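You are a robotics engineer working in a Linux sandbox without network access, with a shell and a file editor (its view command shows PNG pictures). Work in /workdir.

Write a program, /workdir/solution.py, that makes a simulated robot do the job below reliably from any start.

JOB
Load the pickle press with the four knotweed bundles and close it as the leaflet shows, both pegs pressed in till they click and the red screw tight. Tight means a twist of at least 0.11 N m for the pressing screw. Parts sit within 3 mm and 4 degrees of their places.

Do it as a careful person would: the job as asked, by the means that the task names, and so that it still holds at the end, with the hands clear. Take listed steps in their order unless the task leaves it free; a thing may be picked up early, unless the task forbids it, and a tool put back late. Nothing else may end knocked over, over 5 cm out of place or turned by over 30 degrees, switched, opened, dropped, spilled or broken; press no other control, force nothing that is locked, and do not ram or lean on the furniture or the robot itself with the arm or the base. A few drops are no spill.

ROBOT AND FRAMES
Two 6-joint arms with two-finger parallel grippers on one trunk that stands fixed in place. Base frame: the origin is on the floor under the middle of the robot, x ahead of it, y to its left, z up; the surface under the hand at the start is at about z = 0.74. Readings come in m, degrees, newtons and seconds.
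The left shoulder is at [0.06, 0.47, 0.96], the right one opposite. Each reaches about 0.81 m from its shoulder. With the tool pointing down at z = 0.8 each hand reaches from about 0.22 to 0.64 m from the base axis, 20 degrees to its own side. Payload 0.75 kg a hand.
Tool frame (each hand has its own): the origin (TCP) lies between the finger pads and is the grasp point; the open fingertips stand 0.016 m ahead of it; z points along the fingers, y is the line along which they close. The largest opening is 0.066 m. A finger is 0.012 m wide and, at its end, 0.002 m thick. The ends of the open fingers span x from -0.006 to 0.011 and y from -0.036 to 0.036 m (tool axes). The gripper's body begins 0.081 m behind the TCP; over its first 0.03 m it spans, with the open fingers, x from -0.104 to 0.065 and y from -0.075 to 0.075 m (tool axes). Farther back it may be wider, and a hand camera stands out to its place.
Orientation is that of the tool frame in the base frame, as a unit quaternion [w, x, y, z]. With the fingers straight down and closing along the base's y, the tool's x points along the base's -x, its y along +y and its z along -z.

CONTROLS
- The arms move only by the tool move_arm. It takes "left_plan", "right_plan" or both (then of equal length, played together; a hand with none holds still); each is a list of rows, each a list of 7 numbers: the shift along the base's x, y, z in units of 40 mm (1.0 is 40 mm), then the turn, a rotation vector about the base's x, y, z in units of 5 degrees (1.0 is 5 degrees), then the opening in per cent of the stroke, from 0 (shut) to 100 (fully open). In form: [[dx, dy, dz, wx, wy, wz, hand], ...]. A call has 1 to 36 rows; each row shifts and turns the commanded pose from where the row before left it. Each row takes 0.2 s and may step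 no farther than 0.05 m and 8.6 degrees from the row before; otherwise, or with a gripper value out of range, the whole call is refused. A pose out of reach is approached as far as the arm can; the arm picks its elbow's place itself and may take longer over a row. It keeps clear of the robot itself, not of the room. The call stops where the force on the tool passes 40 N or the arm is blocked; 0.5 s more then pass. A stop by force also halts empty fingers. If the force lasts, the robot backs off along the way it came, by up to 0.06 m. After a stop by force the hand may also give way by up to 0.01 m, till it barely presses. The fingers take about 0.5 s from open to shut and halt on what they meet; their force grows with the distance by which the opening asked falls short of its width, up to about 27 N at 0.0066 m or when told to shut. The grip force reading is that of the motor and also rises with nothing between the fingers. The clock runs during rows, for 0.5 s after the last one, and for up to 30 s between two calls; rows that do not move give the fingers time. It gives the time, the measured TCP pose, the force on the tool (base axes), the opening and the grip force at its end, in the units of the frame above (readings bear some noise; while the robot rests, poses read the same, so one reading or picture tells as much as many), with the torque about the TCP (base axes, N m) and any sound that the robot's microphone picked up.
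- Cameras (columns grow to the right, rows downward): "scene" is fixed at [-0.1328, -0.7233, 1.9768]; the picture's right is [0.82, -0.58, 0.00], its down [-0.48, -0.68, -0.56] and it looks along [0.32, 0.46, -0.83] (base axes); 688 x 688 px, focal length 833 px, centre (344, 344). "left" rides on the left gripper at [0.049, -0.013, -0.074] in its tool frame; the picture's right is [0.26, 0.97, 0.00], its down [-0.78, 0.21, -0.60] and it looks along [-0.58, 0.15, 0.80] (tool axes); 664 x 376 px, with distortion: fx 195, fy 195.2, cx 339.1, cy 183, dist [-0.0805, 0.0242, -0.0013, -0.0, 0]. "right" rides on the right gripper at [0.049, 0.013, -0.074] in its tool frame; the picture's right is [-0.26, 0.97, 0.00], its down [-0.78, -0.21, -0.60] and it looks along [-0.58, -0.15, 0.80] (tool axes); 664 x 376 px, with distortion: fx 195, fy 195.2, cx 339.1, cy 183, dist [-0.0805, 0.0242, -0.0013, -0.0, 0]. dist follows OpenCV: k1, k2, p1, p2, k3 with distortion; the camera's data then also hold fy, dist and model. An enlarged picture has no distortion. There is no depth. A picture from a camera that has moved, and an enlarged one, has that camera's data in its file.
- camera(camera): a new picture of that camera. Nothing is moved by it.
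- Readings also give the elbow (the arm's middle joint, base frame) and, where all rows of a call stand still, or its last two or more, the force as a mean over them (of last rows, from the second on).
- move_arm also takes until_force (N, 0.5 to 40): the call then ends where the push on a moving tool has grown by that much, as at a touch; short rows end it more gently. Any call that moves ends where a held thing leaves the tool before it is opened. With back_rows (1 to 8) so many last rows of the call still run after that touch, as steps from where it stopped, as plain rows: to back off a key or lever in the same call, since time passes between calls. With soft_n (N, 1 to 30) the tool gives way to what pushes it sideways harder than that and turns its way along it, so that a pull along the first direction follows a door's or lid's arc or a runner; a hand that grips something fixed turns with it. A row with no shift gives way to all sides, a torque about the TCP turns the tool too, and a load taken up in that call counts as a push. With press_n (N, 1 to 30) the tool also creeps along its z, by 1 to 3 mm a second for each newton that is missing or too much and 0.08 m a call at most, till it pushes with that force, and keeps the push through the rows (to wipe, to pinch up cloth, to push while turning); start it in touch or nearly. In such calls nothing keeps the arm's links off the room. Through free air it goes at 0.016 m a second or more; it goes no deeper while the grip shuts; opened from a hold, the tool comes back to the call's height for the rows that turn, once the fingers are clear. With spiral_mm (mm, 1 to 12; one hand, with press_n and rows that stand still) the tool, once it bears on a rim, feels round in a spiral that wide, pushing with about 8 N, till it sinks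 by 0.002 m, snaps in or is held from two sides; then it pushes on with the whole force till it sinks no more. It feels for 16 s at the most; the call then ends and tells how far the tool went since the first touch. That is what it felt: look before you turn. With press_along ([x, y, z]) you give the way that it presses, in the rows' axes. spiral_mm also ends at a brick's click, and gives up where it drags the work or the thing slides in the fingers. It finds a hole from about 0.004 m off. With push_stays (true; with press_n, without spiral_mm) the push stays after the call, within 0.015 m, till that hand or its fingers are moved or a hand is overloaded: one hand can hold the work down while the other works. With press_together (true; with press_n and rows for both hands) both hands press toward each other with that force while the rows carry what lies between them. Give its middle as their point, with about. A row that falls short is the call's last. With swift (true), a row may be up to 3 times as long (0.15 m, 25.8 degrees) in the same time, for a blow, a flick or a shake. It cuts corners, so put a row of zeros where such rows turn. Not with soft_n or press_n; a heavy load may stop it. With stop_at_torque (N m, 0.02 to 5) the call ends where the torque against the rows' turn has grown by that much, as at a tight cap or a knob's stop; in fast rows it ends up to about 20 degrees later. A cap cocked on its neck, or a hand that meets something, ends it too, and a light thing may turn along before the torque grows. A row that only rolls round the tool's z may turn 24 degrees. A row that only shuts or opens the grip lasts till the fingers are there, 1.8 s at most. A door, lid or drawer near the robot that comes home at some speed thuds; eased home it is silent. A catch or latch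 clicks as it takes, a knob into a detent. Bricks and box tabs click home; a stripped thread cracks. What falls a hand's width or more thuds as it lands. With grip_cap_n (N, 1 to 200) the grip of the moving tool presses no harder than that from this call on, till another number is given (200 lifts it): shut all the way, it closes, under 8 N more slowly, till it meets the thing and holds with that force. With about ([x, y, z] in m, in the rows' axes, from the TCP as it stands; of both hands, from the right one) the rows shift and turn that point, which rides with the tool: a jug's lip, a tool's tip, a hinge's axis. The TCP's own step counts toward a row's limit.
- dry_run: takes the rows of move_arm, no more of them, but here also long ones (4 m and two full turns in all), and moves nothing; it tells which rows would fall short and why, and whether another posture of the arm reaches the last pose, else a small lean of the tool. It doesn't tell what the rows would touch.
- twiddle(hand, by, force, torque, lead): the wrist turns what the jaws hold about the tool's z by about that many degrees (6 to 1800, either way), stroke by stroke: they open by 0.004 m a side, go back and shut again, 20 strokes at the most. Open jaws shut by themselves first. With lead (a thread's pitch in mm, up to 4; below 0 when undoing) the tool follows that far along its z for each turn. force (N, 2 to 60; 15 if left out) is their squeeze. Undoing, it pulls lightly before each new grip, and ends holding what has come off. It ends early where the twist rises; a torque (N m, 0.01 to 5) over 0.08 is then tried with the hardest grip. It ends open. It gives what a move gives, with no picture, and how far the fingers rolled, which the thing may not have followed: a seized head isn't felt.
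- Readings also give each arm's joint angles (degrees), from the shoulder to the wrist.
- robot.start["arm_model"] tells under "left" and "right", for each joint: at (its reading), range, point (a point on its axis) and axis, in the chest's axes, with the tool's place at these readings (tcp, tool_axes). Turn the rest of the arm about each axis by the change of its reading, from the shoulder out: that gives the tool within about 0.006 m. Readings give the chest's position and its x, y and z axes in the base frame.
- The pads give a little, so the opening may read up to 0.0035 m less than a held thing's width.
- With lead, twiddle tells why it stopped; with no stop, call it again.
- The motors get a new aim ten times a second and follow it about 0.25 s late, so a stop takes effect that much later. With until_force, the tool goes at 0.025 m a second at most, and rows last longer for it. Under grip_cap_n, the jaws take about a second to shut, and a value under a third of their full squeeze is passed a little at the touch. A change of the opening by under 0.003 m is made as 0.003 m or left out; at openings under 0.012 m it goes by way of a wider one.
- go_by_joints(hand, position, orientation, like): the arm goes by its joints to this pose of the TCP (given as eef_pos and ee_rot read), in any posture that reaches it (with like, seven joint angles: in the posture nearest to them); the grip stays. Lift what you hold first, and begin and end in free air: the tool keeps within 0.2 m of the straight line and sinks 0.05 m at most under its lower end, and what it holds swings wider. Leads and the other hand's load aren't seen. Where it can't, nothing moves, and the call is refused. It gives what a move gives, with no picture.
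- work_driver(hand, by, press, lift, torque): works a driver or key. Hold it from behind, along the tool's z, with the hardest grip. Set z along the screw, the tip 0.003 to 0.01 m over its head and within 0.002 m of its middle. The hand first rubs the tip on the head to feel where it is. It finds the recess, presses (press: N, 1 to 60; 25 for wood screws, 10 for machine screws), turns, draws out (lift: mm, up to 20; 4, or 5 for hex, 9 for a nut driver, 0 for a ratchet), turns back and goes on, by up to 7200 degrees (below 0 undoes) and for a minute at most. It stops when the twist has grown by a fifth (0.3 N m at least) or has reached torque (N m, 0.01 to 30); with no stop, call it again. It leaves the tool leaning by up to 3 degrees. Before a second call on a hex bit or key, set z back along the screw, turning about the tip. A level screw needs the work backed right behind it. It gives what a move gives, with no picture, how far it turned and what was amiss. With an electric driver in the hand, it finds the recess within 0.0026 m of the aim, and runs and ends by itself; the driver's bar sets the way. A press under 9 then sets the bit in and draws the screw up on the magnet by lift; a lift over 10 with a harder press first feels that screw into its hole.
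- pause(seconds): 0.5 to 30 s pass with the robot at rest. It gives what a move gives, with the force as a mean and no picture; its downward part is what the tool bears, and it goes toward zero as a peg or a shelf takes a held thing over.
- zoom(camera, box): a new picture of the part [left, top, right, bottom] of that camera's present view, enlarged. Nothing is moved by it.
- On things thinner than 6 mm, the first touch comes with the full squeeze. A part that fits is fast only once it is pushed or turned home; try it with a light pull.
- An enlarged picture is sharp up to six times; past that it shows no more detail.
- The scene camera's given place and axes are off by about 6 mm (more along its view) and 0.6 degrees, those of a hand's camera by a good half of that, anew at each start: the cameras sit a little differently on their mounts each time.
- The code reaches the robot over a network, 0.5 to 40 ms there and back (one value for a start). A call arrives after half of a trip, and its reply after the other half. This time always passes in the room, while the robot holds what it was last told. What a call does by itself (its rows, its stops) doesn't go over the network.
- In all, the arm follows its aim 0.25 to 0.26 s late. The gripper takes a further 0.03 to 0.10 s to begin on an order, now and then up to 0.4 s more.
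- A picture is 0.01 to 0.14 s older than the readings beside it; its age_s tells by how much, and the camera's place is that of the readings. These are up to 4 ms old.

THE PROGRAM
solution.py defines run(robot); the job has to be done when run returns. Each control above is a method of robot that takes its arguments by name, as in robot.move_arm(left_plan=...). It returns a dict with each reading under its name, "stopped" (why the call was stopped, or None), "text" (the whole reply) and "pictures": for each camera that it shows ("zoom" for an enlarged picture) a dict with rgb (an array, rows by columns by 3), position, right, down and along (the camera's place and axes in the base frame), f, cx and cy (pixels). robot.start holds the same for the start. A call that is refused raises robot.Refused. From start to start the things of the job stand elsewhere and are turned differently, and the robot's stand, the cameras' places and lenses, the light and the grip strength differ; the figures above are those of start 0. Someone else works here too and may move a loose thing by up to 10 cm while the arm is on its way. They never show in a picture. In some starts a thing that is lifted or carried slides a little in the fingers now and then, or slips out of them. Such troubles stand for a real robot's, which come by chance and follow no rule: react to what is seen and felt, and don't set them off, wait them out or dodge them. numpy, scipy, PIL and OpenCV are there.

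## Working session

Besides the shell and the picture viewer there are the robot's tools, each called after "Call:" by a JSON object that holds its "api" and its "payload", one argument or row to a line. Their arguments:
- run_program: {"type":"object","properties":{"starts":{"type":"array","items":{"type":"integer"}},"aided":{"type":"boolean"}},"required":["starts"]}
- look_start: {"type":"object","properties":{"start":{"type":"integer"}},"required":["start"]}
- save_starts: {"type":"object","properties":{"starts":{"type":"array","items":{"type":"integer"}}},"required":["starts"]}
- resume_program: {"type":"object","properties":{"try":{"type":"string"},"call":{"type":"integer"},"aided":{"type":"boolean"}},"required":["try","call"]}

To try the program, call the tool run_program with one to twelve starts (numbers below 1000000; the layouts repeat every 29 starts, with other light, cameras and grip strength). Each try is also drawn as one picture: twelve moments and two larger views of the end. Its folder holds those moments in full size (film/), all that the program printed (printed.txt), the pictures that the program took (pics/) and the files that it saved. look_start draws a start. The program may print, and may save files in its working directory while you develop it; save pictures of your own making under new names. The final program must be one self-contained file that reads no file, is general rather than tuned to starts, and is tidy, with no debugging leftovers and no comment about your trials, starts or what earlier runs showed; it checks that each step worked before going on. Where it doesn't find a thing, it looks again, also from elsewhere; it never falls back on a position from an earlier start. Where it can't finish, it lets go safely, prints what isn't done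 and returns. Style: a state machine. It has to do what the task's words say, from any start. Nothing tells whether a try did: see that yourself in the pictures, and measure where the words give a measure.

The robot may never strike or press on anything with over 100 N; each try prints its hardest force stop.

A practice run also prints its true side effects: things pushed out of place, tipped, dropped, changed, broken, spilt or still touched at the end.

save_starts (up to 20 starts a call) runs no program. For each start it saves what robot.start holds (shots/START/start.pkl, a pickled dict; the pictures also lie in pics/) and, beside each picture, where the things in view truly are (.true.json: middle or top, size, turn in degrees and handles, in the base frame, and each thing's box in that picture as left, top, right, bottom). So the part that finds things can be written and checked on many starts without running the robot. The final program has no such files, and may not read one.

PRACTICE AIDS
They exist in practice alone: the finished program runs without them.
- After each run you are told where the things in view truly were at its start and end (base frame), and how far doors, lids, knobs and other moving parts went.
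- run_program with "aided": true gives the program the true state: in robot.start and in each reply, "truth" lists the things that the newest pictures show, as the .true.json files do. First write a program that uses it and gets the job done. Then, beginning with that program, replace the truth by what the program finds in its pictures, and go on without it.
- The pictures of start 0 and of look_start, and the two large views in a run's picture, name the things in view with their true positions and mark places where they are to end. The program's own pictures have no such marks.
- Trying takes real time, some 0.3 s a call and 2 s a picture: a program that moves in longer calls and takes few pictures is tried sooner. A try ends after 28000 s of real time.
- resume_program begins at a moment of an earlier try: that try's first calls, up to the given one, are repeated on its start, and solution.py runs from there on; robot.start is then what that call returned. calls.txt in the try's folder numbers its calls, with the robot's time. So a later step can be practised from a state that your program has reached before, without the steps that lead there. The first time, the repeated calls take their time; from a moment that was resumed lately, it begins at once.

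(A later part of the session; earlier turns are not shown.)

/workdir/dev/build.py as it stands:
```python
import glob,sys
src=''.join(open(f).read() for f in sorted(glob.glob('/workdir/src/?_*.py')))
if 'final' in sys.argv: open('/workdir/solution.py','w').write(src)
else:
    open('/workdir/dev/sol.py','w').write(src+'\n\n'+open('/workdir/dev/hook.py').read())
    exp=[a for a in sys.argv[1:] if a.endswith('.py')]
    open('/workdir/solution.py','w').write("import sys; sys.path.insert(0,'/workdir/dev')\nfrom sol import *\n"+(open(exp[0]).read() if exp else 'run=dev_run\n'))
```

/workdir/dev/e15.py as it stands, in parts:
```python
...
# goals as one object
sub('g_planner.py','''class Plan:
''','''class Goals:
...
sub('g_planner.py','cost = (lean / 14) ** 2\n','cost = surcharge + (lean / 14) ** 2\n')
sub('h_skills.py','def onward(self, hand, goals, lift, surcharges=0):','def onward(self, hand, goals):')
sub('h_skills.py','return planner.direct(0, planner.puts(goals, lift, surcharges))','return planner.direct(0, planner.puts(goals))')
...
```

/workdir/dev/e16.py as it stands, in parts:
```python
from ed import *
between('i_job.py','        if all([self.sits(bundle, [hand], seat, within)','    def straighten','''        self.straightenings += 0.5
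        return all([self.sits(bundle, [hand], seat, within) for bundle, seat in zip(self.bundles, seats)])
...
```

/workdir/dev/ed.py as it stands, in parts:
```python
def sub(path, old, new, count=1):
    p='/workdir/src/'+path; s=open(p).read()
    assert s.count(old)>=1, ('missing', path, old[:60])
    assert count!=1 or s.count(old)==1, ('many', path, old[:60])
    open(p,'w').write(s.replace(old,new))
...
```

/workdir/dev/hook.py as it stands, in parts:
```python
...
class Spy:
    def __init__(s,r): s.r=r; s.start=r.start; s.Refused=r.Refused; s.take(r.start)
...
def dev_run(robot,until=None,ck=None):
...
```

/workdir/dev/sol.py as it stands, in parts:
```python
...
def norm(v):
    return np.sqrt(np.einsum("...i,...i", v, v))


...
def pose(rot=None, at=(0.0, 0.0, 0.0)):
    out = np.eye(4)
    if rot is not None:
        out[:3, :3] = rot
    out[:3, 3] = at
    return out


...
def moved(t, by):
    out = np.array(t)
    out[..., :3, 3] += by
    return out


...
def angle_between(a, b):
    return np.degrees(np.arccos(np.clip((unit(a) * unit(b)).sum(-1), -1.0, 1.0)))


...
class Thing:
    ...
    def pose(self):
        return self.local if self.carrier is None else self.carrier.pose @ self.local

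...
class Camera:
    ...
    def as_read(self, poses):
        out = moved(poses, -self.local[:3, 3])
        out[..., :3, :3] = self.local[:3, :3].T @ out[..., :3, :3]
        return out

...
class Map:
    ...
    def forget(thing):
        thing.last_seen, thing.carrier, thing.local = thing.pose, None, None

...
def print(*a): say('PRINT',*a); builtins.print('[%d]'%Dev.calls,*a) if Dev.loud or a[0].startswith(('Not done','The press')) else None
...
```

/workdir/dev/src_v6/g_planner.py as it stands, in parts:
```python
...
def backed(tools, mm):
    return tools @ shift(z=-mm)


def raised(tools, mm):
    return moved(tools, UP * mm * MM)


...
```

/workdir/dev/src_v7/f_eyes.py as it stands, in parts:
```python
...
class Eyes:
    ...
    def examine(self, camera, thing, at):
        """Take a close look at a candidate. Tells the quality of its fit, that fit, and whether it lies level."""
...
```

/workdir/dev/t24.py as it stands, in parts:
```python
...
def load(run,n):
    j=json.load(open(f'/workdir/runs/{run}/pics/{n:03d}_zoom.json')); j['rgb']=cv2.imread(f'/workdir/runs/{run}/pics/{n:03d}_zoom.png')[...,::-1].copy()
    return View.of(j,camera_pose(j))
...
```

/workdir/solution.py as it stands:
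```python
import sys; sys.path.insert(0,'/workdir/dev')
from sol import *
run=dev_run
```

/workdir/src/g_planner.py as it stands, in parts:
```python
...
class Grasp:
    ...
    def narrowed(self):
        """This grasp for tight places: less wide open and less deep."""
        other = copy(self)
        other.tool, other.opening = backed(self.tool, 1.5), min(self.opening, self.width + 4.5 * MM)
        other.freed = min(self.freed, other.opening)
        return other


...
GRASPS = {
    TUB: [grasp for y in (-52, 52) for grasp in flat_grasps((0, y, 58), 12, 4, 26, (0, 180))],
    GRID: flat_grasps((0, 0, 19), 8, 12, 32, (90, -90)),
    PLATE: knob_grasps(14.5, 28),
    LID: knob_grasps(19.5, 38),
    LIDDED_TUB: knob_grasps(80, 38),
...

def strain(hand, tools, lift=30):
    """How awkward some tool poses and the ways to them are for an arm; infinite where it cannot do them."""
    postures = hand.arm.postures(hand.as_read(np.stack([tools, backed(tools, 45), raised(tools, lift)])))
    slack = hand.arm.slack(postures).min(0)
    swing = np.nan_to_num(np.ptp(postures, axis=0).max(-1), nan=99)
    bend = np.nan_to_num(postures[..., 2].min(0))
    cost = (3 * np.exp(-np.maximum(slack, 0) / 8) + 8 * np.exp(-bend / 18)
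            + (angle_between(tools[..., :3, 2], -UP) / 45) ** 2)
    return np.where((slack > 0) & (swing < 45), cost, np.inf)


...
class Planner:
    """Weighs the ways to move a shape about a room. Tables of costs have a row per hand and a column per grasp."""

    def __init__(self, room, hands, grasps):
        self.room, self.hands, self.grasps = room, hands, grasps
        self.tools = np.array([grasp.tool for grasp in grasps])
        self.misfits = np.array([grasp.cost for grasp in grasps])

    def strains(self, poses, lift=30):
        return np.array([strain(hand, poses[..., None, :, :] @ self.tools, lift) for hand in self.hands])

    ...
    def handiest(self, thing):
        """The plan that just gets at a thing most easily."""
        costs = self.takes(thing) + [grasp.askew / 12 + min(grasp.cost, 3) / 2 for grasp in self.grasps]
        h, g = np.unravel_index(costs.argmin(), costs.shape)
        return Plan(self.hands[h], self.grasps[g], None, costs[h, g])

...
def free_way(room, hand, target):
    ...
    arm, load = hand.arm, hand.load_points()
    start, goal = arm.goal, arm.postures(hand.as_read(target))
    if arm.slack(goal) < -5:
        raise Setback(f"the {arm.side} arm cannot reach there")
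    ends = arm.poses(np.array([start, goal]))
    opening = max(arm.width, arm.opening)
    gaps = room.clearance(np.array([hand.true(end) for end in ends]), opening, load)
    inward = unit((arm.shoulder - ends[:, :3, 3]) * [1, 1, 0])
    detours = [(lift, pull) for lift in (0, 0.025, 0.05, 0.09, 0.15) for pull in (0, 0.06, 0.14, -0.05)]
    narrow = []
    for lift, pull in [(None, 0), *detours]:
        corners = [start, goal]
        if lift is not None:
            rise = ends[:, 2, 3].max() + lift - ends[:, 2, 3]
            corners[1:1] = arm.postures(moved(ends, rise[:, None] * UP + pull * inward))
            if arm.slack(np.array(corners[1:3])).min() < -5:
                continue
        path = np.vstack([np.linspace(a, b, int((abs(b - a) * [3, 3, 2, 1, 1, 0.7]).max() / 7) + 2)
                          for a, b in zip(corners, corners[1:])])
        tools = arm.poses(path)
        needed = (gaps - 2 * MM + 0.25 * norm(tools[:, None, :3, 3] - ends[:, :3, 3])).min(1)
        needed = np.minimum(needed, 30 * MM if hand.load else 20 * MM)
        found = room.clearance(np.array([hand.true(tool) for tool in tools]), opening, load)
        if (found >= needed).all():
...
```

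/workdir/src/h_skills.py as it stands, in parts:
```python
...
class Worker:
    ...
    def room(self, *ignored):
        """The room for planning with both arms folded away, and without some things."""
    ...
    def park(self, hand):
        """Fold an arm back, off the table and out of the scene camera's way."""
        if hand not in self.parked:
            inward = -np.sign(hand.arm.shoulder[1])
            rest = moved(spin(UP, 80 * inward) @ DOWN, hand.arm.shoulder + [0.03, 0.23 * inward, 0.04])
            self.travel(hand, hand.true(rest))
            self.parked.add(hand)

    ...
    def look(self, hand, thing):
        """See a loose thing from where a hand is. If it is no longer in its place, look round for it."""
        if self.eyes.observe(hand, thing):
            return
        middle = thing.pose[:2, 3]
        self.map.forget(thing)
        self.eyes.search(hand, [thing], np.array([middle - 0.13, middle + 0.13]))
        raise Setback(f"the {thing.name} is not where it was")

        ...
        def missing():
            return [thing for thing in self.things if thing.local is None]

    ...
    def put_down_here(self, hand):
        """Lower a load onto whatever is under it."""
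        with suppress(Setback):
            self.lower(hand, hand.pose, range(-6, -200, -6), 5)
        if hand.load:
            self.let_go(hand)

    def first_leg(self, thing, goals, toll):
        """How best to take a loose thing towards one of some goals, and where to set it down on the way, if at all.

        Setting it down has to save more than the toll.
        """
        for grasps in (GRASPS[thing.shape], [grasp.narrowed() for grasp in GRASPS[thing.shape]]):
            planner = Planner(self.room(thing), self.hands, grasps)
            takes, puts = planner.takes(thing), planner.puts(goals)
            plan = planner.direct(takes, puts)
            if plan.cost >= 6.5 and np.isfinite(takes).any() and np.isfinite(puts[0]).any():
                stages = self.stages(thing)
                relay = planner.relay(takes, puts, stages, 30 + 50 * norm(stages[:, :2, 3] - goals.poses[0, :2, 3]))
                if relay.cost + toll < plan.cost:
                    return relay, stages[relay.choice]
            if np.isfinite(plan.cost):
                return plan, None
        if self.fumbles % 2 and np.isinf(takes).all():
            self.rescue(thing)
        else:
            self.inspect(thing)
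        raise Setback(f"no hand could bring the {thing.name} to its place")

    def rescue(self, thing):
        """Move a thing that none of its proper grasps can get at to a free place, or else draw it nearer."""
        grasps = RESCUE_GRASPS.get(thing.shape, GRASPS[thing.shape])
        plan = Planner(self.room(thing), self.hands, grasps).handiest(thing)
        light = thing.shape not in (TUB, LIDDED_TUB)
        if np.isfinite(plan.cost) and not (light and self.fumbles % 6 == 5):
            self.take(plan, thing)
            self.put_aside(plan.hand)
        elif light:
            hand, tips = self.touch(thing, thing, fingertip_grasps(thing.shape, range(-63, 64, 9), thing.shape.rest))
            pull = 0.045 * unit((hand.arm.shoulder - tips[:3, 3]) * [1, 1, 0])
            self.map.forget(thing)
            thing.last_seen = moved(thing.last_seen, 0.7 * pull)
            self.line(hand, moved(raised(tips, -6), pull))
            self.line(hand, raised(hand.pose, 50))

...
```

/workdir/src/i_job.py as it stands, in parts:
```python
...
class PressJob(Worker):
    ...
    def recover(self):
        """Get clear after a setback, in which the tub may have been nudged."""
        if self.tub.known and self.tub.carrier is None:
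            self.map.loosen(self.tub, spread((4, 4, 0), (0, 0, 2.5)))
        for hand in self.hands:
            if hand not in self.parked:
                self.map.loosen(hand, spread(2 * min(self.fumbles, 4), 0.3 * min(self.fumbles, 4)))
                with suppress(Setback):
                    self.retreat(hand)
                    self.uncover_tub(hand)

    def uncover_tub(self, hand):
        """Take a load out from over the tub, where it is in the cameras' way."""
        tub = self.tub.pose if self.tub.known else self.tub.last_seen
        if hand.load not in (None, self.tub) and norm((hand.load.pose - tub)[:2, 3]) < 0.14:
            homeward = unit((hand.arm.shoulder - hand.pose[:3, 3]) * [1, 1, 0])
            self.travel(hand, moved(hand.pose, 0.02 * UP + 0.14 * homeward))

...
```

View /workdir/runs/061_start9/film.png

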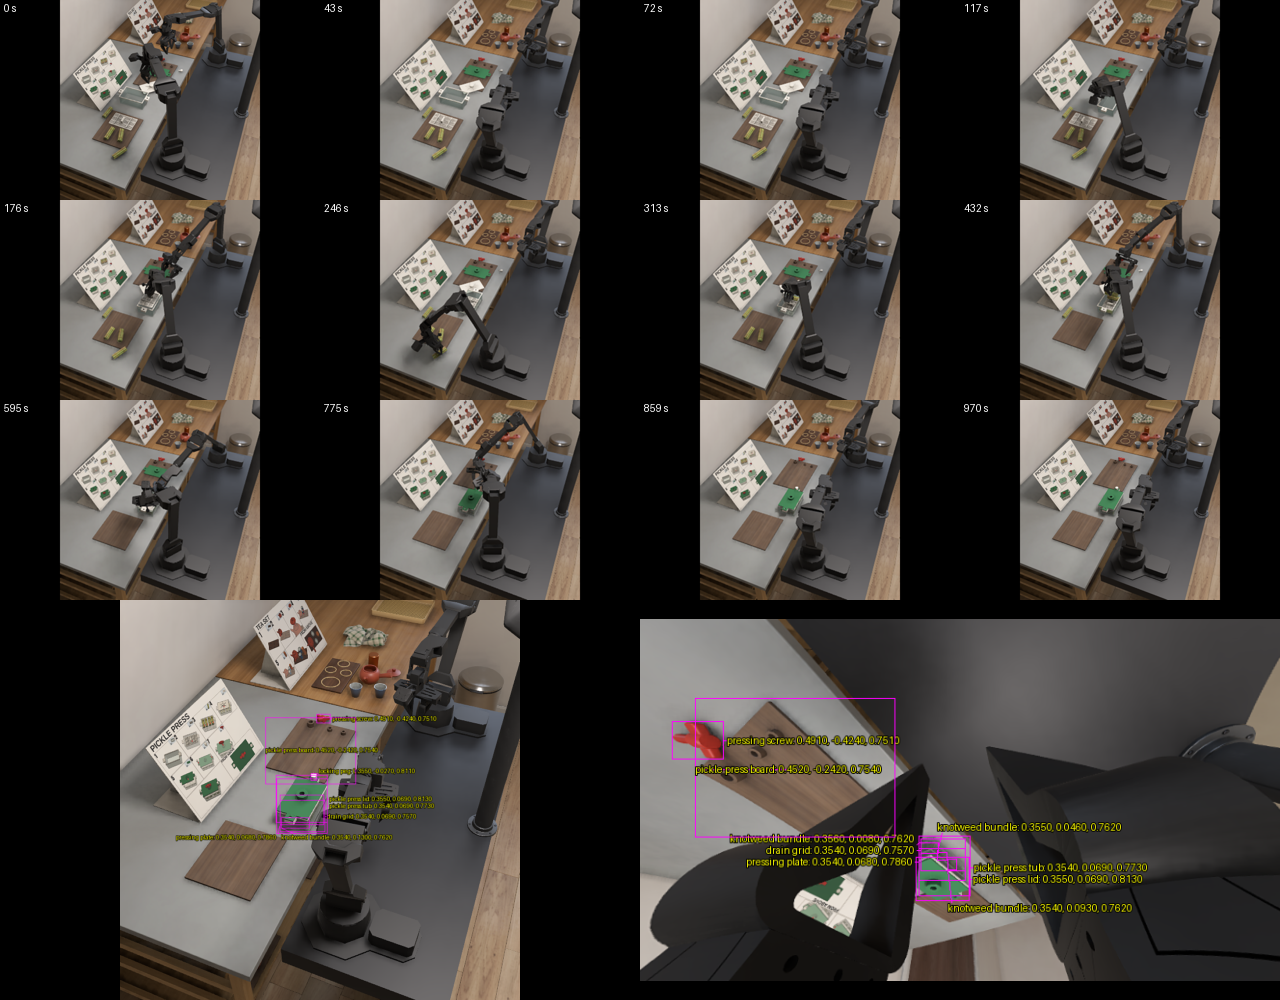

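```bash
cd /workdir; cat src/f_eyes.py; python3 - <<'E'
import pickle
s=pickle.load(open('shots/9/start.pkl','rb'))
m=s['arm_model']['right']; print(m['range'],m['at'])
E
```

```text
# ---------------------------------------------------------------- finding things

WORK_AREA = np.array([[0.16, -0.68], [0.9, 0.72]])
LEAST_MARKED = {TUB: 0.6, GRID: 0.7, PLATE: 0.45, LID: 0.6, BUNDLE: 0.45}


class Eyes:
    """Takes pictures of things and keeps the map up to date."""

    def __init__(self, cameras, things):
        self.cameras, self.things = cameras, things
        self.map = Map(cameras, things)

    def support(self, points):
        """Height of the table or board under each point."""
        heights = np.full(len(points), TABLE)
        for board in self.things:
            if board.shape in BOARDS and board.known:
                over = (abs(apply(inverse(board.pose), points)[:, :2]) < board.shape.boxes[0, 1, :2]).all(1)
                heights[over] = BOARD_TOP
        return heights

    def resting(self, shape, at, level=True):
        """The pose of a thing that lies about there, and the covariance of that guess."""
        heights = np.array([TABLE])
        if shape not in (*BOARDS, LEAFLET):
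            heights = self.support(apply(at, grown(shape.points, 3 * MM)))
        at = moved(at, UP * (heights.mean() + shape.rest[2, 3] - at[2, 3]))
        lean = 6 if shape.radius < 0.06 else 2.5
        if level and np.ptp(heights) == 0:
            return at, spread((60, 60, 0.6), (0.4, 0.4, 30)) + spread(0, (0, 0, 7 * (shape is SCREW)), at)
        return at, spread((60, 60, 5), (lean, lean, 30))

    def _clear(self, camera, view, thing, strict=False):
        """Mark in a view what may stand in front of a thing or be taken for it; if strict, also what is half clear."""
        camera.mask(view, held=thing is not None and thing.carrier is camera)
        others = [other for other in self.things if other.known and other is not thing
                  and other.shape not in BOARDS and other.carrier is not camera]
        view.blockers = [(other.pose, other.shape.boxes if strict else other.shape.opaque) for other in others]
        view.blockers += [(at, shape.boxes) for shape, at in self._robot_parts(camera)]
        view.twins = [other.pose[:3, 3] for other in others if thing is not None and other.shape is thing.shape]
        return view

    def _robot_parts(self, camera):
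        """The shapes and poses of the parts of the robot that may come between a camera and the table."""
        return [(ROBOT_BODY, np.eye(4))] + [part for hand in self.cameras if isinstance(hand, Hand) and hand is not camera
                                            for part in hand.obstacles(hand.pose)]

    def picture(self, camera, thing, poses, margin):
        """A close view that shows a thing at any of some poses and a margin (m) round it, or None."""
        points = apply(np.array(poses), thing.shape.bounds).reshape(-1, 1, 3)
        box = camera.box_around((points + margin * np.array([X, -X, Y, -Y])).reshape(-1, 3))
        if box is None:
            return None
        view = camera.view(box)
        distance = norm(poses[0][:3, 3] - view.camera[:3, 3])
        return self._clear(camera, view.coarser(distance / thing.shape.grain), thing)

    @staticmethod
    def seek(view, shape, poses, span, axes=(X, Y)):
        """The pose that suits a view best, among some poses shifted by up to span along two axes."""
        distance = norm(poses[0][:3, 3] - view.camera[:3, 3])
        step = max(span / 12, 2 * distance / view.focal)
        return Sweep(view, shape.guises[0], step, distance).peaks(poses, axes, span)[0][1]

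    def scatter(self, view, shape, expected, prior):
        """A few poses that suit a view, out of many that are spread over a prior."""
        ray = unit(expected[:3, 3] - view.camera[:3, 3])
        twists = np.random.default_rng(0).multivariate_normal(np.zeros(6), 2 * prior, (3, 16))
        twists[..., :3] = (twists[..., :3] @ ray)[..., None] * ray
        axes = align(UP, ray).T[:2]
        span = np.clip(3 * np.sqrt(np.linalg.eigvalsh(axes @ prior[:3, :3] @ axes.T)[-1]), 8 * MM, 0.04)
        return [self.seek(view, shape, [nudged(expected, twist) for twist in group], span, axes) for group in twists]

    def measure(self, camera, thing, expected, prior, span, swing):
        """Fit a thing in a close picture, seeking it within span (m) and swing (degrees) on the level."""
        shape = thing.shape
        count = int(np.radians(swing) * shape.radius / max(span / 6, 2 * MM))
        poses = [turned(expected, UP, angle) for angle in np.linspace(-swing, swing, 2 * count + 3)[1:-1]]
        view = self.picture(camera, thing, poses, max(span + 2 * MM, 8 * MM + 0.15 * shape.radius))
        return view and Fit.best(view, shape, expected, prior, (None, self.seek(view, shape, poses, span)))

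    @staticmethod
    def convincing(fit, shape):
        return fit is not None and fit.merit() >= shape.fair - 0.23 and fit.shown >= 0.06 and fit.surprise < 6

    def _astray(self, view, thing, prior):
        """How far a thing may have slid or tipped unnoticed, and where a view suggests that it is then."""
        shape, at = thing.shape, thing.pose
        if isinstance(thing.carrier, Hand):
            tool, swivel = thing.carrier.pose, shape in (PLATE, LID)
            pinch, slide = tool @ shift(2.6, 0, 10), 4 + 0.1 * norm(thing.local[:3, 3]) / MM
            poses = [pinch @ spin(Y, pitch) @ inverse(pinch) @ at @ spin(UP, yaw)
                     for pitch in range(-18, 19, 6) for yaw in (range(-20, 21, 5) if swivel else [0])]
            return (spread((slide, 0.6, slide), (1.5, 8, 1.5), tool) + spread(0, (0, 0, 8 * swivel), at),
                    [self.seek(view, shape, group, 9 * MM, tool[:3, ::2].T[:2]) for group in (poses, [at])])
        if thing.carrier and shape is SCREW:
            return spread(3, (3, 3, 40)), [self.seek(view, shape, [turned(at, UP, yaw) for yaw in range(-90, 90, 6)], 8 * MM)]
        doubt = spread((4, 4, 5), (4, 4, 4))
        return doubt, self.scatter(view, shape, at, prior + doubt)

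    def observe(self, camera, thing, firm=False):
        """Look for a thing where the map has it, or unless firm, near there. Corrects the map; tells if it is there."""
        shape = thing.shape
        for _ in range(2):
            prior, rows = self.map.doubt(camera, thing)
            ray = unit((thing.pose - camera.pose @ camera.mount)[:3, 3])
            flatten = np.column_stack([np.eye(2), ray[:2] / max(-ray[2], 0.4)])
            span = np.clip(3 * np.sqrt(np.linalg.eigvalsh(flatten @ prior[:3, :3] @ flatten.T)[-1]), 4 * MM, 0.05)
            swing = np.clip(3 * np.degrees(np.sqrt(prior[5, 5])), 1, 25)
            fit = self.measure(camera, thing, thing.pose, prior, span, swing)
            if fit is None:
                return False
            if fit.match < shape.fair and thing.carrier is not camera:
                guesses = self.scatter(fit.view, shape, thing.pose, prior)
                fit = max(fit, Fit.best(fit.view, shape, thing.pose, prior, guesses), key=Fit.merit)
            if (fit.match < shape.fair or fit.surprise > 3.5) and not firm:
                doubt, guesses = self._astray(fit.view, thing, prior)
                other = Fit.best(fit.view, shape, thing.pose, prior + doubt, [fit.pose, *guesses])
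                gain = other.merit() - fit.merit() + 0.1 * (fit.surprise > 3.5)
                seated = isinstance(thing.carrier, Thing) and shape in (GRID, PLATE)
                if gain > 0.4 * (1 - shape.fair) + 0.03 + 0.07 * seated and other.match > shape.fair - 0.1:
                    self.map.loosen(thing, doubt)
                    fit, prior = other, prior + doubt
            if not self.convincing(fit, shape):
                return False
            self.map.absorb(fit, prior, rows)
            if span < 0.4 * shape.radius:
                break
        return True

    def pinpoint(self, hand, thing, point):
        """Bring a hand's camera into step with the part of a thing round a point. Tells whether that is there."""
        box = hand.box_around(point + block(24, 24, 12))
        if box is None:
            return False
        view = hand.view(box)
        ray = point - view.camera[:3, 3]
        view = self._clear(hand, view.coarser(norm(ray) / (0.17 * MM)), thing)
        self.map.loosen(hand, spread((1.2, 1.2, 0.2), 0, pose(align(UP, ray))))
        prior, rows = self.map.doubt(hand, thing)
        fit = Fit(view, thing.shape, thing.pose, prior)
        if fit.match > 0.6:
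            self.map.absorb(fit, prior, rows)
        return fit.match > 0.6

    def _sketch(self, hand, thing=None):
        """An empty view from a hand, with what would be in its way."""
        blank = np.zeros((*hand.size[::-1] // 2, 3), np.uint8)
        view = View(blank, hand.lens["f"] / 2.1, hand.size / 4, hand.pose @ hand.mount)
        return self._clear(hand, view, thing, strict=True)

    def shares(self, hand, tools, thing, at, blockers=()):
        """How much of a thing's outline at a pose a hand would see from each of some tool poses."""
        view, shares = self._sketch(hand, thing), []
        view.blockers += [(place, shape.opaque) for shape, place in blockers]
        for tool in tools:
            view.camera = tool @ hand.mount
            shown, whole = (len(view.outline(thing.shape, at, 3, whole)[0]) for whole in (False, True))
            shares.append(min(shown / max(whole, 1), 0.92))
        return np.array(shares)

    def chances(self, hand, tools, spots):
        """How likely a hand is to notice a small thing at each of some spots, from each of some tool poses."""
        view = self._sketch(hand)
        view.hidden = cv2.dilate(view.hidden, np.ones((15, 15), np.uint8))
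        view.blockers = [(thing.pose, thing.shape.boxes) for thing in self.things
                         if thing.known and thing.shape in (TUB, LIDDED_TUB, LEAFLET)]
        chances = np.zeros((len(tools), len(spots)))
        for row, tool in zip(chances, tools):
            view.camera = tool @ hand.mount
            shown = np.flatnonzero(view.inside(view.project(spots), 10))
            x, y = view.project(spots[shown]).astype(int).T
            shown = shown[(view.hidden[y, x] == 0) & ~view.blocked(spots[shown])]
            row[shown] = np.clip((0.47 - norm(spots[shown] - view.camera[:3, 3])) / 0.14, 0, 1)
        return chances

    @staticmethod
    def candidates(view, shape, area, lies):
        """Likely poses (score, pose) of a shape within an area, at any yaw in one of some lies; the best first."""
        eye = view.camera[:3, 3]
        cell = np.clip(0.3 * (eye[2] - TABLE), 0.06, 0.36)
        step = max(2 * MM, shape.radius / (36 if shape is TUB else 22))
        yaws = np.arange(0, shape.period, min(np.degrees(2 * step / shape.radius), 12))
        counts = np.ceil((area[1] - area[0]) / cell).astype(int)
        half = (area[1] - area[0]) / counts / 2
        sweeps, found, clutter = {}, [], 0.8 * (shape is PEG)
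        for index in np.ndindex(*counts):
            middle = np.r_[area[0] + (2 * np.array(index) + 1) * half, TABLE + 4 * MM]
            seen = apply(inverse(view.camera), middle)
            if seen[2] < 0.04 or not view.inside(view.pixels(seen), -cell * view.focal / seen[2] / 2):
                continue
            band = round(2 * np.log2(seen[2]))
            if band not in sweeps:
                sweeps[band] = Sweep(view, shape, step, 2 ** (band / 2))
            poses = [moved(spin(UP, yaw) @ lie, middle) for yaw in yaws for lie in lies]
            found += sweeps[band].peaks(poses, (X, Y), half.max(), 6, 24 if shape.radius < 0.06 else 48, clutter)
        return sorted((peak for peak in found if peak[0] > 0.28 - 0.13 * clutter), key=lambda peak: -peak[0])

    def _taken(self, shape, at):
        """Whether a pose lies off the table or where something else is; the leaflet faces the robot from the back."""
        boards, border = shape in BOARDS, min(0.7 * shape.radius, 0.12)
        if (at[:2, 3] < WORK_AREA[0] + border).any() or (at[:2, 3] > WORK_AREA[1] - border).any():
            return True
        if shape is LEAFLET and (at[0, 3] < WORK_AREA[:, 0].mean() - 0.04 or at[0, 2] > -0.6):
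            return True
        return any(box_distance(other.pose, other.shape.boxes, at[:3, 3])
                   < (60 if boards else 9 if other.shape is shape else 2) * MM
                   for other in self.things if other.known and (other.shape in BOARDS) == boards)

    @staticmethod
    def quality(fit, shape, shown):
        """How much better than fair a fit is, where some share of the outline ought to show."""
        return (fit.match - shape.fair - 0.5 * max(shown - fit.shown, 0) - (fit.surprise > 6)
                - 0.6 * max(LEAST_MARKED.get(shape, 0) - fit.marked, 0))

    def examine(self, camera, thing, at):
        """Take a close look at a candidate. Tells the quality of its fit, that fit, and whether it lies level."""
        shape = thing.shape
        expected, prior = self.resting(shape, at)
        fit = self.measure(camera, thing, expected, prior + self.map.height_doubt(camera),
                           8 * MM + 0.13 * shape.radius, 20 if shape.radius < 0.06 else 4)
        if fit is None:
            return -np.inf, None, True
        options = [(fit, True)]
        for level, flip in [(False, 0)] + [(True, 180)] * (shape is PRESS_BOARD):
            guess = turned(fit.pose, UP, flip)
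            expected, prior = self.resting(shape, guess, level)
            options.append((Fit.best(fit.view, shape, expected, prior + self.map.height_doubt(camera), [guess]), level))
        return max(((self.quality(fit, shape, 0.8) - 0.07 * (not level), fit, level) for fit, level in options),
                   key=lambda verdict: verdict[0])

    def adopt(self, camera, thing, fit, level):
        """Put a thing on the map where a fit has it."""
        shape, found = thing.shape, fit.pose
        if shape.period == 180 and thing.last_seen is not None and found[:3, 0] @ thing.last_seen[:3, 0] < 0:
            found = found @ spin(UP, 180)
        flat = moved(spin(UP, yaw_of(found)) @ shape.rest, found[:3, 3])
        self.map.enter(thing, *self.resting(shape, flat, level))
        prior, rows = self.map.doubt(camera, thing)
        self.map.absorb(Fit.best(fit.view, shape, thing.pose, prior, [found]), prior, rows)

    def overview(self, camera, things):
        """A wide view, without the robot, in which to seek some things."""
        for twin in self.things:
            if isinstance(camera, Hand) and twin.known and not twin.carrier and any(
                    twin.shape is thing.shape for thing in things):
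                self.observe(camera, twin, firm=True)
        view = camera.wide_view()
        camera.mask(view)
        for shape, at in self._robot_parts(camera):
            view.hide(shape.solids, at)
        return view

    def search(self, camera, things, area, leniency=0.1):
        """Look over an area for things whose places are not known. Tells whether all were found."""
        view = self.overview(camera, things)
        for shape in dict.fromkeys(thing.shape for thing in things):
            missing = [thing for thing in things if thing.shape is shape and not thing.known]
            for other in self.things:
                if missing and other.known and other.shape not in BOARDS:
                    view.hide(other.shape.solids if other.shape in (LEAFLET, BUNDLE) else other.shape.blocks, other.pose)
            tried, doubtful = [], []
            for _, at in self.candidates(view, shape, area, [shape.rest]) if missing else []:
                if self._taken(shape, at) or any(norm(at[:3, 3] - spot) < 0.015 for spot in tried):
                    continue
                tried.append(at[:3, 3])
                quality, fit, level = self.examine(camera, missing[0], at)
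                if quality > 0.04 and not self._taken(shape, fit.pose):
                    self.adopt(camera, missing.pop(0), fit, level)
                elif quality > -leniency:
                    doubtful.append((quality, fit, level))
                if not missing or len(tried) >= (9 if shape.radius < 0.06 else 6):
                    break
            for _, fit, level in sorted(doubtful, key=lambda verdict: -verdict[0]):
                if missing and not self._taken(shape, fit.pose):
                    self.adopt(camera, missing.pop(0), fit, level)
        return all(thing.known for thing in things)

    def rummage(self, hand, thing, room, leniency):
        """Look round where a thing was last seen for it lying on or in something else in a room, level or not."""
        shape, middle = thing.shape, thing.last_seen[:2, 3]
        view = self.overview(hand, [thing])
        for twin in self.things:
            if twin.known and twin.shape is shape:
                view.hide(shape.solids, twin.pose)
        tilts = [(X, 0), (X, 20), (X, -20), (X, 45), (X, -45), (Y, 20), (Y, -20)] + [(X, 90)] * (shape in (PEG, SCREW))
        best = (-leniency, None)
        for height in range(4, 70, 16):
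            lies = [raised(turned(shape.rest, axis, degrees), height) for axis, degrees in tilts]
            peaks = self.candidates(view, shape, np.array([middle - 0.09, middle + 0.09]), lies)
            for at in [at for _, at in peaks if abs(room.distance(apply(at, shape.skin))) < 12 * MM][:2]:
                prior = spread((60, 60, 12), (14, 14, 30))
                fit = self.measure(hand, thing, at, prior, 10 * MM, 12)
                if fit is not None:
                    guesses = self.scatter(fit.view, shape, fit.pose, spread(4, 7))
                    fit = Fit.best(fit.view, shape, at, prior, [fit.pose, *guesses])
                    afloat = abs(room.distance(apply(fit.pose, shape.skin)) + 2 * MM)
                    quality = self.quality(fit, shape, 0.5) - 20 * max(afloat - 5 * MM, 0) + min(fit.merit(), 0)
                    best = max(best, (quality, fit), key=lambda verdict: verdict[0])
        if best[1] is not None:
            handy = UP + unit((hand.arm.shoulder - best[1].pose[:3, 3]) * [1, 1, 0]) / 2
            rolls = range(0, 360, {PEG: 10, SCREW: 180}.get(shape, 360))
            found = max((best[1].pose @ spin(UP, roll) for roll in rolls), key=lambda at: at[:3, 1] @ handy)
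            self.map.enter(thing, found, spread(8, 8), beside=hand)
            if not self.observe(hand, thing, firm=True):
                self.map.forget(thing)
[[-175.0, 175.0], [-104.0, 70.0], [0.0, 0.0], [2.0, 178.0], [-175.0, 175.0], [-105.0, 126.0], [-175.0, 175.0]] [51.12, 12.1, 0.0, 74.05, 0.06, 94.54, 50.84]
```

```bash
cd /workdir; cp -r src dev/src_v8; cat > dev/e17.py <<'E'
from ed import *
sub('g_planner.py','''def strain(hand, tools, lift=30):
    """How awkward some tool poses and the ways to them are for an arm; infinite where it cannot do them."""
    postures = hand.arm.postures(hand.as_read(np.stack([tools, backed(tools, 45), raised(tools, lift)])))
    slack = hand.arm.slack(postures).min(0)
''','''def strain(hand, tools, lift=30, stretch=0):
    """How awkward some tool poses and the ways to them are for an arm; infinite where it cannot do them.

    stretch is how many degrees nearer than usual the joints may come to their stops.
    """
    postures = hand.arm.postures(hand.as_read(np.stack([tools, backed(tools, 45), raised(tools, lift)])))
    slack = hand.arm.slack(postures).min(0)
''')
sub('g_planner.py','''    cost = (3 * np.exp(-np.maximum(slack, 0) / 8) + 8 * np.exp(-bend / 18)
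            + (angle_between(tools[..., :3, 2], -UP) / 45) ** 2)
    return np.where((slack > 0) & (swing < 45), cost, np.inf)''','''    cost = (3 * np.exp(-np.maximum(slack, -stretch) / 8) + 8 * np.exp(-bend / 18)
            + (angle_between(tools[..., :3, 2], -UP) / 45) ** 2)
    return np.where((slack > -stretch) & (swing < 45), cost, np.inf)''')
sub('g_planner.py','''    def __init__(self, room, hands, grasps):
        self.room, self.hands, self.grasps = room, hands, grasps
''','''    def __init__(self, room, hands, grasps, stretch=0):
        self.room, self.hands, self.grasps, self.stretch = room, hands, grasps, stretch
''')
sub('g_planner.py','''poses[..., None, :, :] @ self.tools, lift) for hand''','''poses[..., None, :, :] @ self.tools, lift, self.stretch) for hand''')
sub('g_planner.py','''    detours = [(lift, pull) for lift in (0, 0.025, 0.05, 0.09, 0.15) for pull in (0, 0.06, 0.14, -0.05)]
    narrow = []
    for lift, pull in [(None, 0), *detours]:
        corners = [start, goal]
        if lift is not None:
            rise = ends[:, 2, 3].max() + lift - ends[:, 2, 3]
            corners[1:1] = arm.postures(moved(ends, rise[:, None] * UP + pull * inward))
''','''    detours = product((0, 0.06, -0.06), (0, 0.025, 0.05, 0.09, 0.15), (0, 0.06, 0.14, -0.05))
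    narrow = []
    for side, lift, pull in [(0, None, 0), *detours]:
        corners = [start, goal]
        if side and narrow:
            break
        if lift is not None:
            rise = ends[:, 2, 3].max() + lift - ends[:, 2, 3]
            corners[1:1] = arm.postures(moved(ends, rise[:, None] * UP + pull * inward + side * np.cross(UP, inward)))
''')
sub('h_skills.py','''        plan = Planner(self.room(thing), self.hands, grasps).handiest(thing)
        light =''','''        plan = Planner(self.room(thing), self.hands, grasps, stretch=4.5).handiest(thing)
        light =''')
sub('h_skills.py','''        middle = thing.pose[:2, 3]
        self.map.forget(thing)
''','''        middle = thing.pose[:2, 3]
        self.eyes.let_downs.append((thing.shape, middle))
        self.map.forget(thing)
''')
sub('f_eyes.py','''        self.map = Map(cameras, things)
''','''        self.map = Map(cameras, things)
        self.let_downs = []  # shapes and places at which a hand's camera found none of them
''')
sub('f_eyes.py','''                quality, fit, level = self.examine(camera, missing[0], at)
''','''                quality, fit, level = self.examine(camera, missing[0], at)
                if not isinstance(camera, Hand):
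                    quality -= 0.2 * sum(kind is shape and norm(at[:2, 3] - spot) < 0.025 for kind, spot in self.let_downs)
''')
sub('i_job.py','''                    self.uncover_tub(hand)
''','''                    if hand.load:
                        self.uncover_tub(hand)
                    elif self.fumbles > 1:
                        self.park(hand)
''')
sub('i_job.py','''if hand.load not in (None, self.tub) and norm''','''if hand.load is not self.tub and norm''')
sub('h_skills.py','''        for grasps in (GRASPS[thing.shape], [grasp.narrowed() for grasp in GRASPS[thing.shape]]):
''','''        hopeless = len(thing.misses) % 5 == 4
        for grasps in () if hopeless else (GRASPS[thing.shape], [grasp.narrowed() for grasp in GRASPS[thing.shape]]):
''')
sub('h_skills.py','''        if self.fumbles % 2 and np.isinf(takes).all():
''','''        if hopeless or self.fumbles % 2 and np.isinf(takes).all():
''')
E
cd dev; python3 e17.py; cd ..; grep -n "misses" src/*.py; sed -n 1,200p dev/hook.py | grep -n "def restore" -A25
```

```text
src/e_map.py:11:        self.last_seen, self.misses = None, []
src/g_planner.py:252:        for hand, missed in thing.misses:
src/h_skills.py:229:        thing.misses.append((hand, thing.pose @ grasp.tool))
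src/h_skills.py:249:        thing.misses.clear()
src/h_skills.py:357:        hopeless = len(thing.misses) % 5 == 4
src/i_job.py:225:            misses = (apply(self.in_tub(thing), marks) - apply(goal, marks)) / MM - level * UP
src/i_job.py:226:            if (attempt or tolerance > 2) and abs(misses * [1, 1, 0.3]).max() < tolerance * (0.85 + 0.15 * attempt):
src/i_job.py:280:            misses = (apply(self.in_tub(hand.load), marks) - apply(goal, marks)) / MM
src/i_job.py:281:            if abs(misses.mean(0) * [1, 1, 0.4]).max() < 0.8 and abs(misses[:, :2]).max() < 1.8:
src/i_job.py:284:            if norm(misses.mean(0)[:2]) > 2.3 and self.fumbles < 3:
80:def restore(robot,path):
81-    class U(pickle.Unpickler):
82-        def persistent_load(s,p): return robot if p=='robot' else _SH[p]
83-    obj,Dev.calls,Dev.truth=U(open(path,'rb')).load(); obj[0].__dict__.setdefault('moved_aside',set()); return obj
84-def rel(tub,t):
85-    T=inverse(tub.pose)@t.pose
86-    return '%s yaw %.1f tilt %.1f'%((T[:3,3]*1000).round(1),(yaw_of(T)+90)%180-90,angle_between(T[:3,2],UP))
87-def _tw(a,b): return (twist_to(a,b)*np.r_[[1000]*3,[57.3]*3]).round(1)
88-wrap_method(Arm,'grip',lambda s,r,o: say('grip',s.side,'%.1f -> %.1f'%(o*1000,r*1000),s.reply[s.side+'_grasp_force']))
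89-wrap_method(Worker,'line',lambda s,r,h,t: say('line',h.name,h.pose[:3,3].round(4)*1000,'lag',(h.arm.lag()*1000).round(1),'F',h.arm.force,'w %.1f'%(h.arm.width*1000)))
90-wrap_method(Worker,'settle',lambda s,r,h,*a,**k: say('settle',h.name,'lag',(h.arm.lag()*1000).round(1),'trim',h.arm.trim.round(1)))
91-wrap_method(Worker,'travel',lambda s,r,h,t: say('travel',h.name,t[:3,3].round(3),'q',h.arm.posture.round(),'bias',_tw(np.eye(4),h.local)))
92-wrap_method(Worker,'take',lambda s,r,p,t,*a: say('TOOK',t.name,p.hand.name,'yaw lean roll',p.grasp.yaw,p.grasp.lean,p.grasp.roll,'cost %.1f'%p.cost))
93-wrap_method(Worker,'see_load',lambda s,r,c,h: say('inhand',c.name,r,_tw(inverse(h.grasp.tool),h.load.local)))
94-def photo(w,name,at,r=.12,tag='photo'):
95-    cam=w.scene if name=='scene' else [h for h in w.hands if h.name==name][0]
96-    b=cam.box_around(at+block(1000*r,1000*r,500*r))
97-    if b is not None: snap(cam.view(b),[],tag)
98-def all_things():
99-    return [Thing(n,s) for n,s in [('leaflet',LEAFLET),('bboard',BUNDLE_BOARD),('pboard',PRESS_BOARD),('tub',TUB),('lid',LID),('grid',GRID),('plate',PLATE),('screw',SCREW)]+[('bundle%d'%i,BUNDLE) for i in range(4)]+[('peg%d'%i,PEG) for i in range(2)]]
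100-
101-_absorb=Map.absorb
102-def _ab(s,fit,*a): Dev.absorbed=fit; _absorb(s,fit,*a)
103-Map.absorb=_ab
104-def _pp(self,r,h,t,p):
105-    f=Dev.absorbed
```

```bash
cd /workdir; cat > dev/e18.py <<'E'
from ed import *
sub('h_skills.py','''hopeless = len(thing.misses) % 5 == 4''','''hopeless = len(thing.misses) >= 4 and self.fumbles % 2''')
E
cd dev; python3 e18.py; cd ..; sed -i "s/obj\[0\].__dict__.setdefault('moved_aside',set())/obj[0].eyes.__dict__.setdefault('let_downs',[])/" dev/hook.py; ls runs/061_start9/ck_PEGS*; cat > dev/x14.py <<'E'
def run(robot): dev_run(robot, ck='/workdir/runs/061_start9/ck_PEGS_613.pkl')
E
python3 dev/build.py dev/x14.py; grep -n "^ *61[0-5]" runs/061_start9/calls.txt | cut -c1-150; python3 dev/t36.py | head -1
```

```text
runs/061_start9/ck_PEGS_503.pkl
runs/061_start9/ck_PEGS_613.pkl
runs/061_start9/ck_PEGS_617.pkl
runs/061_start9/ck_PEGS_661.pkl
runs/061_start9/ck_PEGS_664.pkl
runs/061_start9/ck_PEGS_690.pkl
runs/061_start9/ck_PEGS_722.pkl
runs/061_start9/ck_PEGS_749.pkl
610:610 815.4 s zoom
611:611 815.5 s zoom
612:612 815.5 s zoom
613:613 815.7 s zoom
614:614 820.5 s move_arm
615:615 824.6 s move_arm
pose [416.9 119.6 842.5] [ 0.4  0.3 -0.9] [ -56.    42.3   70.9   32.2   64.3 -102.4] [ -56.    42.    71.1   32.4   64.4 -102.3] other [295.3 -12.2 950.4]
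```

Call:
{"api": "resume_program", "payload": {
  "try": "061_start9",
  "call": 613,
  "aided": true
}}

```text
start 9: the program ran to its end; ended at 1182 s after 229 calls; force stops 0; side effects: none; picture: runs/062_start9/film.png
truly, at the start (base frame, m): pickle press tub middle [0.477, 0.073, 0.773], turned -179.0 degrees; drain grid middle [0.46, 0.266, 0.761], turned 0.0 degrees; knotweed bundle middle [0.366, 0.486, 0.758], turned -29.0 degrees; knotweed bundle middle [0.417, 0.377, 0.762], turned 20.0 degrees; knotweed bundle middle [0.487, 0.389, 0.762], turned 1.0 degrees; knotweed bundle middle [0.587, 0.24, 0.754], turned -2.0 degrees; pressing plate middle [0.423, -0.095, 0.758], turned -134.0 degrees; pickle press lid middle [0.452, -0.258, 0.761], turned 0.0 degrees; locking peg middle [0.296, -0.345, 0.75], turned 23.0 degrees; locking peg middle [0.738, -0.229, 0.75], turned 72.0 degrees; pressing screw middle [0.491, -0.424, 0.751], turned -125.0 degrees; pickle press board middle [0.452, -0.242, 0.754], turned -90.0 degrees; knotweed bundle board middle [0.46, 0.328, 0.744], turned -90.0 degrees
truly, at the end (base frame, m): pickle press tub middle [0.352, 0.07, 0.773], turned 89.0 degrees; drain grid middle [0.352, 0.07, 0.757], turned 89.0 degrees; knotweed bundle middle [0.352, 0.01, 0.762], turned 91.0 degrees; knotweed bundle middle [0.353, 0.131, 0.762], turned -89.0 degrees; knotweed bundle middle [0.352, 0.047, 0.762], turned 90.0 degrees; knotweed bundle middle [0.352, 0.094, 0.762], turned 90.0 degrees; pressing plate middle [0.352, 0.069, 0.786], turned -91.0 degrees; pickle press lid middle [0.353, 0.07, 0.813], turned 89.0 degrees; locking peg middle [0.35, -0.026, 0.811], turned -111.0 degrees; locking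 peg middle [0.353, 0.166, 0.811], turned 175.0 degrees; pressing screw middle [0.353, 0.07, 0.821], turned -176.0 degrees; pickle press board middle [0.452, -0.242, 0.754], turned -90.0 degrees
[842] The press is loaded and closed, both pegs have clicked and the screw is tight.
```

```bash
cd /workdir; python3 dev/build.py
```

```text
(no output)
```

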